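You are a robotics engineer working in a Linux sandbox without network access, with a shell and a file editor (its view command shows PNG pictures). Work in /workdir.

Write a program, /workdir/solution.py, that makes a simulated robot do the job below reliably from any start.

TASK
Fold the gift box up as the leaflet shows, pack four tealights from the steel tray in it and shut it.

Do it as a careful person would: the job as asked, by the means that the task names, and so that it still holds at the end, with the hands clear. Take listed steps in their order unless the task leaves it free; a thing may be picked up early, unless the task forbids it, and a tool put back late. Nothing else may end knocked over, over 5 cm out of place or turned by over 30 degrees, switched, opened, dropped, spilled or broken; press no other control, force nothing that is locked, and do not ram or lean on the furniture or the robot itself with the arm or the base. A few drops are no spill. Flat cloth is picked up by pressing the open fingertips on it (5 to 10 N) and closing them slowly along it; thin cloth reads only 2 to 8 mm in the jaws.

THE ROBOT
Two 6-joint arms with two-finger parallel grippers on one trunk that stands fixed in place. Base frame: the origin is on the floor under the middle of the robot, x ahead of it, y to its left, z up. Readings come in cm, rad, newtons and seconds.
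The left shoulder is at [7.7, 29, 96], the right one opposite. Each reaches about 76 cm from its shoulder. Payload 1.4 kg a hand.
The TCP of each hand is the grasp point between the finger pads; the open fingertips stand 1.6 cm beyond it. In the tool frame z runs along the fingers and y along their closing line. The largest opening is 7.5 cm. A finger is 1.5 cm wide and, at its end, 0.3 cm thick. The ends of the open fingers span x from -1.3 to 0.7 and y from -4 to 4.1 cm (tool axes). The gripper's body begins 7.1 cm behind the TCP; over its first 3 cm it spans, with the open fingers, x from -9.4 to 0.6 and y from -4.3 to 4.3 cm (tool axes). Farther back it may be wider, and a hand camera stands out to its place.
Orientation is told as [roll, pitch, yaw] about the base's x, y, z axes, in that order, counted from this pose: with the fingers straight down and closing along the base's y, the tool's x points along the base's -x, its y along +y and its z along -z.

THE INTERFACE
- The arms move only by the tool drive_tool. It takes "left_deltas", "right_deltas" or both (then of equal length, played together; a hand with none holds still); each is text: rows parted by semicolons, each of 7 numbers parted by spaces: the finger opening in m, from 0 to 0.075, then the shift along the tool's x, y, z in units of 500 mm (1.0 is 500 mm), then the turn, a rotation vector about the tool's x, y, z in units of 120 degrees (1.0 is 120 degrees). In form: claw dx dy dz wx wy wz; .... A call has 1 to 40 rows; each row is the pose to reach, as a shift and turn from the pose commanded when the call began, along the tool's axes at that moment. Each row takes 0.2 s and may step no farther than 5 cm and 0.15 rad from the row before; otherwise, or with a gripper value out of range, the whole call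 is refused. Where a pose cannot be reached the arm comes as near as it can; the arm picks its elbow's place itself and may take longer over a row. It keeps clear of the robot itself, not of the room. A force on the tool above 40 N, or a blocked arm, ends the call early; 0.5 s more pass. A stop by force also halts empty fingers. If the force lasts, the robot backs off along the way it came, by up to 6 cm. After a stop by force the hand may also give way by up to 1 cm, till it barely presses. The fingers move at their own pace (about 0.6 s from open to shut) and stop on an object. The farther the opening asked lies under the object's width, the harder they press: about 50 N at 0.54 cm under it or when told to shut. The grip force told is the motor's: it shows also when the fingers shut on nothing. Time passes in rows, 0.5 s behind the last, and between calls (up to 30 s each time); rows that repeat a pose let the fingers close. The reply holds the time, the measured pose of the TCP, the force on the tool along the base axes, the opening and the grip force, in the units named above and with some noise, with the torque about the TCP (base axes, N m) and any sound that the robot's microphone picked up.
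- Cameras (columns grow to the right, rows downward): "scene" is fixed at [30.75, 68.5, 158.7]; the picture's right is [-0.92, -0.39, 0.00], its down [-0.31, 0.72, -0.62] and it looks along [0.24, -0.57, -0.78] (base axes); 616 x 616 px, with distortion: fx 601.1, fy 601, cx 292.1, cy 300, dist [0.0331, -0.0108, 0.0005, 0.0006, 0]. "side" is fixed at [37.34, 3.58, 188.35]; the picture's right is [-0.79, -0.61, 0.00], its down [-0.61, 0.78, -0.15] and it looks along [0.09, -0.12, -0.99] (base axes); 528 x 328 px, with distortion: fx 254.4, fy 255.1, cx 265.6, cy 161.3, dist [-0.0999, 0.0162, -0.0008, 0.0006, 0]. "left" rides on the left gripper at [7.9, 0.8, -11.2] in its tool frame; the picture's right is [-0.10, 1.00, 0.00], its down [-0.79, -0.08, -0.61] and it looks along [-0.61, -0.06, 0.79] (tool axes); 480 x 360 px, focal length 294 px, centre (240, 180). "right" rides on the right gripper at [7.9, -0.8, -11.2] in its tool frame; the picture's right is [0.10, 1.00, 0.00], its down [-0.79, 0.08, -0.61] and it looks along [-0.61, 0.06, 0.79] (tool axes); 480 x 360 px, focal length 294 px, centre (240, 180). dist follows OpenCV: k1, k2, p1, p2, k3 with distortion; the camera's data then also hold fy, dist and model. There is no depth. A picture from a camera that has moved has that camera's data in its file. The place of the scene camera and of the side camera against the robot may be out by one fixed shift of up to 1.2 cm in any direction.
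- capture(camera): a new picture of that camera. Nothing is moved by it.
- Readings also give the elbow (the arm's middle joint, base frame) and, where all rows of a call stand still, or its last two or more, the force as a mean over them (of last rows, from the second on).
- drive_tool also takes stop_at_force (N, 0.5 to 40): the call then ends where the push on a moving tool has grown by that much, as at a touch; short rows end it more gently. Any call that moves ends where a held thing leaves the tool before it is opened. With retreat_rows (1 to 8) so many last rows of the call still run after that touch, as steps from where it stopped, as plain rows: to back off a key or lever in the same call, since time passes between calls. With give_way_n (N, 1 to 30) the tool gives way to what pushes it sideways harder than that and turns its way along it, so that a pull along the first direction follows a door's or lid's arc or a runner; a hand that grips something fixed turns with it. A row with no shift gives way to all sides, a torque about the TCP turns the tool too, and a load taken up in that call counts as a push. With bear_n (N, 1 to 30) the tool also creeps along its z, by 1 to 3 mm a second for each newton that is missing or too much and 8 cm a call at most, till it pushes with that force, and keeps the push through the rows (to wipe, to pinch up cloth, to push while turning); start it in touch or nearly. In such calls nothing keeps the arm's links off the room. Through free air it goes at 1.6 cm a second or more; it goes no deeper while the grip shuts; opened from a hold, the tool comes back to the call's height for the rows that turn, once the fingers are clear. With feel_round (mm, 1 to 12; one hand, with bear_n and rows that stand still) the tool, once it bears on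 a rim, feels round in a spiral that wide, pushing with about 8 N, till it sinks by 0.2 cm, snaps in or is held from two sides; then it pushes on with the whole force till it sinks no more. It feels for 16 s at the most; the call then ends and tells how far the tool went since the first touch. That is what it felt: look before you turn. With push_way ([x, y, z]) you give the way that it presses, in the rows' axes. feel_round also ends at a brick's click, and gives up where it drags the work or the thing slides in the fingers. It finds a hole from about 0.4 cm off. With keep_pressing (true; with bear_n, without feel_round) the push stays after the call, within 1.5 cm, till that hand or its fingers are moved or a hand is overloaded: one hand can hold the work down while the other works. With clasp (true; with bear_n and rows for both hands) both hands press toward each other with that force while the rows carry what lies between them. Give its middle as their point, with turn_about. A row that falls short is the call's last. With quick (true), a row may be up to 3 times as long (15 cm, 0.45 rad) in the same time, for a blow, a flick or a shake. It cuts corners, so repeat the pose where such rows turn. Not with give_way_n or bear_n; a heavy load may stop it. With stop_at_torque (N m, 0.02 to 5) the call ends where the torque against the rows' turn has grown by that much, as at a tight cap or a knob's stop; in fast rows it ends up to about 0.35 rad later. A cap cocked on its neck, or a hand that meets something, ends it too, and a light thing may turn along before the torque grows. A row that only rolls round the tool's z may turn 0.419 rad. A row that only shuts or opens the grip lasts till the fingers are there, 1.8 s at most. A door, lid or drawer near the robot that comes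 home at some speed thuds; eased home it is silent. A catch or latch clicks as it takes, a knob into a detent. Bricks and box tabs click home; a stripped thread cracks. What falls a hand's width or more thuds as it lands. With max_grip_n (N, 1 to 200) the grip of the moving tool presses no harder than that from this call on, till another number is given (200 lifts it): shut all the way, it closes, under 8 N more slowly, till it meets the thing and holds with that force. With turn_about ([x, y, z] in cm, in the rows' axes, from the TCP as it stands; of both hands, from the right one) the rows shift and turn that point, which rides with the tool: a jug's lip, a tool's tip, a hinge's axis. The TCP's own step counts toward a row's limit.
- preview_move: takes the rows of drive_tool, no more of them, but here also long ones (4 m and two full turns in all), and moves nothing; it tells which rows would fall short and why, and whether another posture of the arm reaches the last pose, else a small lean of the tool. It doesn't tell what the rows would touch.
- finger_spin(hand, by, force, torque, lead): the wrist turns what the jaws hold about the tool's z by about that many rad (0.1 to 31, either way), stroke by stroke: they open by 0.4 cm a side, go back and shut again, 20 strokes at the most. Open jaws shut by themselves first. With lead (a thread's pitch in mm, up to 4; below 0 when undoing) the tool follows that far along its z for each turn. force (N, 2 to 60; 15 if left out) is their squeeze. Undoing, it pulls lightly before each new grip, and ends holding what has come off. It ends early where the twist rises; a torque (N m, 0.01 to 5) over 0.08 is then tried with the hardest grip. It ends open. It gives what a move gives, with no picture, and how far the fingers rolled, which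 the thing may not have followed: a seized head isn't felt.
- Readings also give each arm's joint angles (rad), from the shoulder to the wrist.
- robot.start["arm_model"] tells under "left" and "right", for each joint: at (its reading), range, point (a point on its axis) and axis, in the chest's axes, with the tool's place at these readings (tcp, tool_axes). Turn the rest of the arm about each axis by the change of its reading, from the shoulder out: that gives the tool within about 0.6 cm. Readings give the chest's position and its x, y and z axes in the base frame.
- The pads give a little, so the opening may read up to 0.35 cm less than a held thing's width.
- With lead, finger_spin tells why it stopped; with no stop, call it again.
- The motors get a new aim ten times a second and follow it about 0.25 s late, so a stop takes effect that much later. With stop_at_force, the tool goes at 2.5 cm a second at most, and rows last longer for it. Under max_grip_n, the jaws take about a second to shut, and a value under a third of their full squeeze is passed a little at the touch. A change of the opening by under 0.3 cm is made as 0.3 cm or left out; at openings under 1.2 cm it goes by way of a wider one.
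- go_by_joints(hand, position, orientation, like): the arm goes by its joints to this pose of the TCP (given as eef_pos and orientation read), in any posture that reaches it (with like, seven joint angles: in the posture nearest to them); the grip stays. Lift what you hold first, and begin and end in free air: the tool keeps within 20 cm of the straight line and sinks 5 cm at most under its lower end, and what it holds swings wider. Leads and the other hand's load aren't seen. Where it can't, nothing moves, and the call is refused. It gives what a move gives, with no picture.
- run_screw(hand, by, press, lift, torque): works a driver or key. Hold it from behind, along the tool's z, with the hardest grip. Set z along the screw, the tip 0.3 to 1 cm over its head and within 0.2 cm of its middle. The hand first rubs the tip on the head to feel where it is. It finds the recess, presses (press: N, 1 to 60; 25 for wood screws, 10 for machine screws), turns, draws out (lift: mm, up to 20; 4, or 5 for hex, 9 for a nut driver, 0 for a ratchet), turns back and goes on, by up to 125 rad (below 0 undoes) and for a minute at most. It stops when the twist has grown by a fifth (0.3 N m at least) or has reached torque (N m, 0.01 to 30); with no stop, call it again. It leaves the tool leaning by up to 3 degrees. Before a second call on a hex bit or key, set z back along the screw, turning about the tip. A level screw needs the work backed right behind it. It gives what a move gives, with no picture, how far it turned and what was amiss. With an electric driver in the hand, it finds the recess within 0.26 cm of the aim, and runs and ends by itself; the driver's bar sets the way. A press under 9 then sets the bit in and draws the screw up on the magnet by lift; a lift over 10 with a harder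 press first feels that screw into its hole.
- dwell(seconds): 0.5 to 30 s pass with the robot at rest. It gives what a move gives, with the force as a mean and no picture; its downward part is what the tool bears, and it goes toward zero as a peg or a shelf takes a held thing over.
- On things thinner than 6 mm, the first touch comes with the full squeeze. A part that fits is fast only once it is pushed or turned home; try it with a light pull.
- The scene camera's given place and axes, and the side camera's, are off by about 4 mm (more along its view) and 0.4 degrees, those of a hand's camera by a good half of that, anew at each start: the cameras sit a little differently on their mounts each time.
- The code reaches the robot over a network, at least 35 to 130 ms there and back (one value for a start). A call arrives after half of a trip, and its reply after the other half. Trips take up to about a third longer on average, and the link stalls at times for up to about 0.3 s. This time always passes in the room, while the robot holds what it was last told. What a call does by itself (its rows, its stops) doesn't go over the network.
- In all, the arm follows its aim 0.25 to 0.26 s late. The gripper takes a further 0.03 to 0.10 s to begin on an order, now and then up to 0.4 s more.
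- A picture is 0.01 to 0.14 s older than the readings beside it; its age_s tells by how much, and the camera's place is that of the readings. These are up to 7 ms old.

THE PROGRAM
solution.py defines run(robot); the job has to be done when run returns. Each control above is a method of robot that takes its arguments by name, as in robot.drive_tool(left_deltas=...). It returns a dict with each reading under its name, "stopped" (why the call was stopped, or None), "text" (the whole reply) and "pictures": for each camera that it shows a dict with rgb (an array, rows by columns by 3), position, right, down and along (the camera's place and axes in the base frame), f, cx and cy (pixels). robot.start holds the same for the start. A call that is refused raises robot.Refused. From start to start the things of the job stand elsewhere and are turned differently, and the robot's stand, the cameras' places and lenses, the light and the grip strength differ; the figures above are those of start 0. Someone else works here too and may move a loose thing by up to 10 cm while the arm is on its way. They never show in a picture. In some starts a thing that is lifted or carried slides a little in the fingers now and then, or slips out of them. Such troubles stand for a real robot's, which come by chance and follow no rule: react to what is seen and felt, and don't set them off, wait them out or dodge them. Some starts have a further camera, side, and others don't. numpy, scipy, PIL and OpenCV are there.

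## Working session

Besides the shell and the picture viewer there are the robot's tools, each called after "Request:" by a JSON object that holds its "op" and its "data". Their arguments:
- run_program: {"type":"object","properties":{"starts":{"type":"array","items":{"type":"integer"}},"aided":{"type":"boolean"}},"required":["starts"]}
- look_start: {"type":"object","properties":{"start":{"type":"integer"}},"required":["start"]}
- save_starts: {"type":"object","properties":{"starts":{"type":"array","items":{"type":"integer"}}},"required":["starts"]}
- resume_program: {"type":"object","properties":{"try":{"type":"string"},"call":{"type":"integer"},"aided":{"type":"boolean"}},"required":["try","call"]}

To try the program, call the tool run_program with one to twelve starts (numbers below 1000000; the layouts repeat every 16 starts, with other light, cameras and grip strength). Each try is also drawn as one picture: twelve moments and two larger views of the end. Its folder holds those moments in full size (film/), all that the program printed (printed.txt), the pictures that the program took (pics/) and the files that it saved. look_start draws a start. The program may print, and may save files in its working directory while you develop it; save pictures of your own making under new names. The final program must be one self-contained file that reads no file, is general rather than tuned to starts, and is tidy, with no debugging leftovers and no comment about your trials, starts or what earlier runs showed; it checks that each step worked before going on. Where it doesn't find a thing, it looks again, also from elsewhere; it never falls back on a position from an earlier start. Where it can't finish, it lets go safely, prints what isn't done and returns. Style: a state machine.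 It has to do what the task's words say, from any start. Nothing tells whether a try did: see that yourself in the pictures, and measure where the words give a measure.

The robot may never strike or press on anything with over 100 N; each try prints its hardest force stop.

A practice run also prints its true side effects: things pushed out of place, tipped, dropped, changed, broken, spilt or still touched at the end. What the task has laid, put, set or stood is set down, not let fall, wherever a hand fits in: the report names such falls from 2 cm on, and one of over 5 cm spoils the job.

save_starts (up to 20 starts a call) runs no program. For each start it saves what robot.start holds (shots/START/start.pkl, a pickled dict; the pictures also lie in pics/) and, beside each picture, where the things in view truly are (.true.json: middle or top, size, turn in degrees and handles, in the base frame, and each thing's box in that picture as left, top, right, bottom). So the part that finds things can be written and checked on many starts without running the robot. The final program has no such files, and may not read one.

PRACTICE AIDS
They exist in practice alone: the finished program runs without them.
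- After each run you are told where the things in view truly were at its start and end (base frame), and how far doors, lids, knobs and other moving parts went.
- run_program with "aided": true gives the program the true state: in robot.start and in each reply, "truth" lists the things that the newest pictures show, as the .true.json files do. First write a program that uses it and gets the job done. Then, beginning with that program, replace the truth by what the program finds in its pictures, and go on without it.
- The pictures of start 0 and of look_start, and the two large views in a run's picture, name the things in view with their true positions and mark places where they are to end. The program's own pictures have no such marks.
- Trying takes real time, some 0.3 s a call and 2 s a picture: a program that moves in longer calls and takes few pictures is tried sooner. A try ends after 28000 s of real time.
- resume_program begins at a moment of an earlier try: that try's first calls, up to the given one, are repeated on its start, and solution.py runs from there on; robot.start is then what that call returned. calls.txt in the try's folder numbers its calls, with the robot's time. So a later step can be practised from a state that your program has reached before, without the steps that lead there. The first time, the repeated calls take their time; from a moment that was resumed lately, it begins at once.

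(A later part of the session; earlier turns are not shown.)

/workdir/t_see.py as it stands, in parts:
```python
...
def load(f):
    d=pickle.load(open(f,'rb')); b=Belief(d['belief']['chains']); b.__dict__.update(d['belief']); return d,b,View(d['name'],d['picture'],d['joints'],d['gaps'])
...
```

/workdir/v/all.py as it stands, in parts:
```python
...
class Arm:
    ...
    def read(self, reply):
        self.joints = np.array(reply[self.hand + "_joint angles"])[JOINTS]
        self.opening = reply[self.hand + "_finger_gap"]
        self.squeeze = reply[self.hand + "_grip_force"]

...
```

Request:
{"op": "run_program", "data": {"starts": [5,11,15]}}

```text
start 5: the program ran to its end; ended at 57 s after 59 calls; force stops 0; side effects: none; picture: runs/066_start5/film.png
truly, at the start (base frame, cm): gift box middle [29.9, 38.0, 74.1], turned -162.0 degrees; tealight middle [34.6, -19.3, 75.4], turned 21.0 degrees; gift box inside top [29.9, 37.8, 74.3], turned -162.0 degrees; tealight middle [42.3, -16.4, 75.4], turned 41.0 degrees; tealight middle [39.1, -8.0, 75.4], turned 81.0 degrees; tealight middle [31.4, -10.9, 75.4], turned 61.0 degrees; steel tray middle [36.9, -13.6, 74.6], turned -159.0 degrees; gift box lid flap middle [39.9, 7.9, 74.1], turned to 0.0 degrees (shut 90.0, open 0.0); gift box right lid wing middle [27.8, 14.2, 74.1], turned to 0.0 degrees (shut 90.0, open 0.0); gift box right back ear middle [23.4, 24.2, 74.1], turned to 0.0 degrees (shut 90.0, open 0.0); gift box back wall middle [33.4, 27.5, 74.1], turned to -0.0 degrees (shut 90.0, open 0.0); gift box lid middle [36.7, 17.5, 74.1], turned to 0.0 degrees (shut 90.0, open 0.0); gift box right side middle [19.9, 34.7, 74.1], turned to 0.0 degrees (shut 90.0, open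 0.0); gift box left lid wing middle [45.9, 20.2, 74.1], turned to 0.0 degrees (shut 90.0, open 0.0); gift box left back ear middle [43.4, 30.9, 74.1], turned to 0.0 degrees (shut 90.0, open 0.0); gift box left side middle [39.9, 41.4, 74.1], turned to 0.0 degrees (shut 90.0, open 0.0)
truly, at the end (base frame, cm): gift box middle [29.9, 38.0, 74.1], turned -162.0 degrees; tealight middle [34.6, -19.3, 75.4], turned 21.0 degrees; gift box inside top [29.9, 37.8, 74.3], turned -162.0 degrees; tealight middle [42.3, -16.4, 75.4], turned 41.0 degrees; tealight middle [39.1, -8.0, 75.4], turned 81.0 degrees; tealight middle [31.4, -10.9, 75.4], turned 61.0 degrees; gift box right back ear middle [23.4, 24.2, 74.1], turned to 0.0 degrees (shut 90.0, open 0.0); gift box right lid wing middle [27.8, 14.2, 74.1], turned to 0.0 degrees (shut 90.0, open 0.0); steel tray middle [36.9, -13.6, 74.6], turned -159.0 degrees; gift box back wall middle [33.4, 27.5, 74.1], turned to -0.0 degrees (shut 90.0, open 0.0); gift box lid middle [36.7, 17.5, 74.1], turned to 0.0 degrees (shut 90.0, open 0.0); gift box right side middle [19.9, 34.7, 74.1], turned to 0.0 degrees (shut 90.0, open 0.0); gift box lid flap middle [39.9, 7.9, 74.1], turned to 0.0 degrees (shut 90.0, open 0.0); gift box left lid wing middle [45.9, 20.2, 74.1], turned to 0.0 degrees (shut 90.0, open 0.0); leaflet middle [33.0, -54.4, 125.3], turned -180.0 degrees; gift box left back ear middle [43.4, 30.9, 74.1], turned to 0.0 degrees (shut 90.0, open 0.0)
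truly, parts that move: gift box lid flap turns from 90 (shut) to 0 (open) degrees: 0 at the start, 0 to 0 on the way, 0 at the end; gift box right lid wing turns from 90 (shut) to 0 (open) degrees: 0 at the start, 0 to 0 on the way, 0 at the end; gift box right back ear turns from 90 (shut) to 0 (open) degrees: 0 at the start, 0 to 0 on the way, 0 at the end; gift box back wall turns from 90 (shut) to 0 (open) degrees: -0 at the start, -0 to -0 on the way, -0 at the end; gift box lid turns from 90 (shut) to 0 (open) degrees: 0 at the start, 0 to 0 on the way, 0 at the end; gift box right side turns from 90 (shut) to 0 (open) degrees: 0 at the start, 0 to 0 on the way, 0 at the end; gift box left lid wing turns from 90 (shut) to 0 (open) degrees: 0 at the start, 0 to 0 on the way, 0 at the end; gift box left back ear turns from 90 (shut) to 0 (open) degrees: 0 at the start, 0 to 0 on the way, 0 at the end

start 11: the program ran to its end; ended at 57 s after 58 calls; force stops 0; side effects: none; picture: runs/066_start11/film.png
truly, at the start (base frame, cm): gift box middle [43.1, 37.1, 74.1], turned 164.0 degrees; tealight middle [35.3, -7.2, 75.4], turned -141.0 degrees; gift box inside top [43.1, 37.0, 74.3], turned 164.0 degrees; tealight middle [28.9, -12.4, 75.4], turned -121.0 degrees; tealight middle [34.6, -19.4, 75.4], turned -81.0 degrees; tealight middle [41.0, -14.2, 75.4], turned -101.0 degrees; gift box lid middle [37.3, 16.3, 74.1], turned to 0.0 degrees (shut 90.0, open 0.0); gift box right lid wing middle [28.0, 18.6, 74.1], turned to 0.0 degrees (shut 90.0, open 0.0); steel tray middle [35.0, -13.3, 74.6], turned 39.0 degrees; gift box back wall middle [40.1, 26.5, 74.1], turned to -0.0 degrees (shut 90.0, open 0.0); gift box right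 back ear middle [30.0, 29.4, 74.1], turned to 0.0 degrees (shut 90.0, open 0.0); gift box lid flap middle [34.6, 6.6, 74.1], turned to 0.0 degrees (shut 90.0, open 0.0); gift box left lid wing middle [46.4, 13.4, 74.1], turned to 0.0 degrees (shut 90.0, open 0.0); gift box left back ear middle [50.3, 23.7, 74.1], turned to 0.0 degrees (shut 90.0, open 0.0); gift box right side middle [33.0, 40.0, 74.1], turned to 0.0 degrees (shut 90.0, open 0.0); gift box left side middle [53.3, 34.3, 74.1], turned to 0.0 degrees (shut 90.0, open 0.0)
truly, at the end (base frame, cm): gift box middle [43.1, 37.1, 74.1], turned 164.0 degrees; tealight middle [35.3, -7.2, 75.4], turned -141.0 degrees; gift box inside top [43.1, 37.0, 74.3], turned 164.0 degrees; tealight middle [28.9, -12.4, 75.4], turned -121.0 degrees; tealight middle [34.6, -19.4, 75.4], turned -81.0 degrees; tealight middle [41.0, -14.2, 75.4], turned -101.0 degrees; gift box lid middle [37.3, 16.3, 74.1], turned to 0.0 degrees (shut 90.0, open 0.0); gift box right lid wing middle [28.0, 18.6, 74.1], turned to 0.0 degrees (shut 90.0, open 0.0); gift box back wall middle [40.1, 26.5, 74.1], turned to -0.0 degrees (shut 90.0, open 0.0); gift box right back ear middle [30.0, 29.4, 74.1], turned to 0.0 degrees (shut 90.0, open 0.0); gift box lid flap middle [34.6, 6.6, 74.1], turned to 0.0 degrees (shut 90.0, open 0.0); gift box left lid wing middle [46.4, 13.4, 74.1], turned to 0.0 degrees (shut 90.0, open 0.0); gift box left back ear middle [50.3, 23.7, 74.1], turned to 0.0 degrees (shut 90.0, open 0.0); gift box right side middle [33.0, 40.0, 74.1], turned to 0.0 degrees (shut 90.0, open 0.0); steel tray middle [35.0, -13.3, 74.6], turned 39.0 degrees; gift box left side middle [53.3, 34.3, 74.1], turned to 0.0 degrees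 (shut 90.0, open 0.0)
truly, parts that move: gift box lid turns from 90 (shut) to 0 (open) degrees: 0 at the start, 0 to 0 on the way, 0 at the end; gift box right lid wing turns from 90 (shut) to 0 (open) degrees: 0 at the start, 0 to 0 on the way, 0 at the end; gift box back wall turns from 90 (shut) to 0 (open) degrees: -0 at the start, -0 to -0 on the way, -0 at the end; gift box right back ear turns from 90 (shut) to 0 (open) degrees: 0 at the start, 0 to 0 on the way, 0 at the end; gift box lid flap turns from 90 (shut) to 0 (open) degrees: 0 at the start, 0 to 0 on the way, 0 at the end; gift box left lid wing turns from 90 (shut) to 0 (open) degrees: 0 at the start, 0 to 0 on the way, 0 at the end; gift box left back ear turns from 90 (shut) to 0 (open) degrees: 0 at the start, 0 to 0 on the way, 0 at the end; gift box right side turns from 90 (shut) to 0 (open) degrees: 0 at the start, 0 to 0 on the way, 0 at the end

start 15: the program ran to its end; ended at 61 s after 58 calls; force stops 0; side effects: none; picture: runs/066_start15/film.png
truly, at the start (base frame, cm): gift box middle [51.3, 37.2, 74.1], turned 162.0 degrees; tealight middle [48.0, -10.8, 75.4], turned 39.0 degrees; gift box inside top [51.2, 37.0, 74.3], turned 162.0 degrees; tealight middle [56.2, -10.9, 75.4], turned 59.0 degrees; tealight middle [56.1, -19.9, 75.4], turned 19.0 degrees; tealight middle [47.9, -19.8, 75.4], turned -1.0 degrees; gift box right lid wing middle [35.5, 19.2, 74.1], turned to 0.0 degrees (shut 90.0, open 0.0); gift box lid flap middle [41.6, 7.0, 74.1], turned to 0.0 degrees (shut 90.0, open 0.0); gift box lid middle [44.7, 16.6, 74.1], turned to 0.0 degrees (shut 90.0, open 0.0); gift box right back ear middle [37.9, 29.9, 74.1], turned to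 0.0 degrees (shut 90.0, open 0.0); steel tray middle [52.1, -15.3, 74.6], turned 179.0 degrees; gift box back wall middle [47.9, 26.6, 74.1], turned to -0.0 degrees (shut 90.0, open 0.0); gift box left lid wing middle [53.7, 13.4, 74.1], turned to 0.0 degrees (shut 90.0, open 0.0); gift box right side middle [41.2, 40.4, 74.1], turned to 0.0 degrees (shut 90.0, open 0.0); gift box left back ear middle [58.0, 23.5, 74.1], turned to 0.0 degrees (shut 90.0, open 0.0)
truly, at the end (base frame, cm): gift box middle [51.3, 37.2, 74.1], turned 162.0 degrees; tealight middle [48.0, -10.8, 75.4], turned 39.0 degrees; gift box inside top [51.2, 37.0, 74.3], turned 162.0 degrees; tealight middle [56.2, -10.9, 75.4], turned 59.0 degrees; tealight middle [56.1, -19.9, 75.4], turned 19.0 degrees; tealight middle [47.9, -19.8, 75.4], turned -1.0 degrees; gift box right lid wing middle [35.5, 19.2, 74.1], turned to 0.0 degrees (shut 90.0, open 0.0); gift box lid middle [44.7, 16.6, 74.1], turned to 0.0 degrees (shut 90.0, open 0.0); gift box lid flap middle [41.6, 7.0, 74.1], turned to 0.0 degrees (shut 90.0, open 0.0); gift box right back ear middle [37.9, 29.9, 74.1], turned to 0.0 degrees (shut 90.0, open 0.0); gift box back wall middle [47.9, 26.6, 74.1], turned to -0.0 degrees (shut 90.0, open 0.0); steel tray middle [52.1, -15.3, 74.6], turned 179.0 degrees; gift box left lid wing middle [53.7, 13.4, 74.1], turned to 0.0 degrees (shut 90.0, open 0.0); leaflet middle [48.0, -54.4, 125.3], turned -180.0 degrees; gift box right side middle [41.2, 40.4, 74.1], turned to 0.0 degrees (shut 90.0, open 0.0); gift box left back ear middle [58.0, 23.5, 74.1], turned to 0.0 degrees (shut 90.0, open 0.0)
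truly, parts that move: gift box right lid wing turns from 90 (shut) to 0 (open) degrees: 0 at the start, 0 to 0 on the way, 0 at the end; gift box lid flap turns from 90 (shut) to 0 (open) degrees: 0 at the start, 0 to 0 on the way, 0 at the end; gift box lid turns from 90 (shut) to 0 (open) degrees: 0 at the start, 0 to 0 on the way, 0 at the end; gift box right back ear turns from 90 (shut) to 0 (open) degrees: 0 at the start, 0 to 0 on the way, 0 at the end; gift box back wall turns from 90 (shut) to 0 (open) degrees: -0 at the start, -0 to -0 on the way, -0 at the end; gift box left lid wing turns from 90 (shut) to 0 (open) degrees: 0 at the start, 0 to 0 on the way, 0 at the end; gift box right side turns from 90 (shut) to 0 (open) degrees: 0 at the start, 0 to 0 on the way, 0 at the end; gift box left back ear turns from 90 (shut) to 0 (open) degrees: 0 at the start, 0 to 0 on the way, 0 at the end
```

```bash
cd /workdir && for s in 5 11 15; do echo $s; grep -v "!!" runs/066_start$s/log.txt; done; python3 - <<'EOF'
import pickle,numpy as np
exec(open('/workdir/src/a_geometry.py').read())
np.set_printoptions(precision=1,suppress=True)
for k in range(16):
    st=pickle.load(open(f'shots/{k}/start.pkl','rb')); print(k,st['right_eef_pos'],st['right_elbow'],st['left_eef_pos'])
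EOF
```

```text
5
start [0.79 0.33 1.55 1.24 1.59 0.77] [ 13.39 -22.53 120.98  31.11  -4.67 119.17  33.99  -1.79 111.83]
HIT R 28 z 79 b -25.0 elbow [ 12.65 -32.9  121.85] J4 [ 28.26 -39.71 103.24] wrist [ 34.73 -42.55  98.73]
HIT R 36 z 79 b -19.0 elbow [ 18.68 -34.03 119.84] J4 [ 36.7  -39.78 103.15] wrist [ 43.52 -41.96  98.78]
HIT R 44 z 79 b -16.0 elbow [ 24.13 -34.85 116.36] J4 [ 44.85 -40.4  103.1 ] wrist [ 51.73 -42.25  98.66]
HIT R 36 z 86 b -17.5 elbow [ 15.53 -32.74 121.17] J4 [ 37.16 -38.97 109.79] wrist [ 44.03 -40.96 105.41]
HIT R 36 z 98 b -28.0 elbow [ 12.87 -32.18 121.86] J4 [ 36.9  -39.84 121.99] wrist [ 43.64 -42.   117.49]
11
start [0.63 0.41 1.43 1.28 1.57 0.61] [ 16.21 -22.55 120.18  36.57  -7.69 119.3   39.88  -5.29 111.97]
HIT R 28 z 79 b -25.0 elbow [ 12.78 -32.96 121.86] J4 [ 28.24 -39.71 103.11] wrist [ 34.7  -42.54  98.56]
HIT R 36 z 79 b -19.0 elbow [ 18.82 -34.12 119.81] J4 [ 36.68 -39.85 102.95] wrist [ 43.48 -42.04  98.55]
HIT R 44 z 79 b -16.0 elbow [ 24.14 -34.9  116.4 ] J4 [ 44.77 -40.46 103.  ] wrist [ 51.63 -42.32  98.54]
HIT R 36 z 86 b -17.5 elbow [ 15.47 -32.7  121.23] J4 [ 37.12 -38.87 109.85] wrist [ 44.01 -40.84 105.48]
HIT R 36 z 98 b -26.5 elbow [ 12.79 -32.13 121.92] J4 [ 36.86 -39.67 121.97] wrist [ 43.58 -41.78 117.41]
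15
start [0.77 0.29 1.6  1.23 1.59 0.75] [ 12.78 -23.43 121.32  30.84  -5.93 119.33  33.77  -3.09 112.  ]
HIT R 28 z 79 b -23.5 elbow [ 12.82 -32.74 121.84] J4 [ 28.7  -39.08 103.3 ] wrist [ 35.32 -41.72  98.87]
HIT R 36 z 79 b -19.0 elbow [ 18.81 -34.14 119.77] J4 [ 36.82 -39.96 103.1 ] wrist [ 43.63 -42.15  98.71]
HIT R 44 z 79 b -16.0 elbow [ 24.09 -35.06 116.37] J4 [ 44.72 -40.81 103.04] wrist [ 51.58 -42.72  98.59]
HIT R 36 z 86 b -17.5 elbow [ 15.61 -32.89 121.14] J4 [ 37.1  -39.33 109.63] wrist [ 43.9  -41.36 105.15]
HIT R 36 z 98 b -28.0 elbow [ 12.95 -32.24 121.85] J4 [ 36.96 -39.97 121.98] wrist [ 43.75 -42.15 117.56]
0 [25.78, -46.8, 100.68] [9.99, -32.69, 122.3] [31.02, 11.67, 97.53]
1 [26.28, -7.66, 100.07] [11.78, -24.7, 121.7] [30.29, 14.57, 98.79]
2 [30.82, -34.12, 95.18] [10.11, -30.49, 122.32] [26.97, -2.01, 95.53]
3 [37.97, -28.13, 95.19] [16.91, -29.5, 120.89] [31.61, 10.09, 95.32]
4 [32.93, -36.16, 95.3] [13.3, -31.39, 121.8] [26.83, -3.62, 97.76]
5 [27.25, -4.67, 95.06] [13.4, -22.49, 121.0] [27.72, 19.34, 102.2]
6 [26.75, -5.51, 98.39] [12.99, -23.1, 121.21] [33.29, 21.55, 98.01]
7 [21.95, -50.61, 101.36] [9.0, -33.09, 122.3] [27.4, 1.94, 95.31]
8 [35.08, -18.53, 95.14] [15.29, -26.79, 121.18] [30.75, 12.51, 100.74]
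9 [23.78, -48.83, 97.4] [9.49, -32.88, 122.3] [25.9, 8.31, 99.44]
10 [23.07, -49.63, 99.29] [8.99, -32.72, 122.29] [32.32, 9.88, 97.43]
11 [32.48, -7.44, 95.15] [16.21, -22.5, 120.11] [34.04, 20.37, 95.02]
12 [26.81, -6.23, 99.64] [12.71, -23.59, 121.39] [28.95, 17.15, 98.31]
13 [27.83, -43.17, 98.68] [10.41, -32.09, 122.21] [29.86, 14.79, 102.19]
14 [29.41, -40.38, 94.77] [11.2, -31.9, 122.2] [31.48, 23.77, 99.46]
15 [26.97, -5.95, 95.16] [12.82, -23.4, 121.29] [29.75, 15.87, 101.43]
```

```bash
cd /workdir && python3 - <<'EOF'
import pickle,glob,cv2,numpy as np
ims=[]
for f in sorted(glob.glob('runs/064_start[02]/looks/tray*.pkl'))[:4]:
    d=pickle.load(open(f,'rb')); ims.append(d['picture']['rgb'][:,:,::-1]); print(f,d['tray'])
cv2.imwrite('v/t.png',np.vstack([np.hstack(ims[:2]),np.hstack(ims[2:4])]))
EOF
```

```text
runs/064_start0/looks/tray010.pkl {'name': 'steel tray', 'centre': [49.0, -22.2, 74.6], 'size': [17.0, 19.0, 1.2], 'yaw': -171.0, 'tilt': 0, 'foot_top_z': [74.0, 75.2], 'n': 10}
runs/064_start0/looks/tray012.pkl {'name': 'steel tray', 'centre': [49.0, -22.2, 74.6], 'size': [17.0, 19.0, 1.2], 'yaw': -171.0, 'tilt': 0, 'foot_top_z': [74.0, 75.2], 'n': 12}
runs/064_start0/looks/tray021.pkl {'name': 'steel tray', 'centre': [45.9, -41.1, 74.6], 'size': [17.0, 19.0, 1.2], 'yaw': -157.0, 'tilt': 0, 'foot_top_z': [74.0, 75.2], 'n': 21}
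runs/064_start0/looks/tray023.pkl {'name': 'steel tray', 'centre': [45.9, -41.1, 74.6], 'size': [17.0, 19.0, 1.2], 'yaw': -157.0, 'tilt': 0, 'foot_top_z': [74.0, 75.2], 'n': 23}
```

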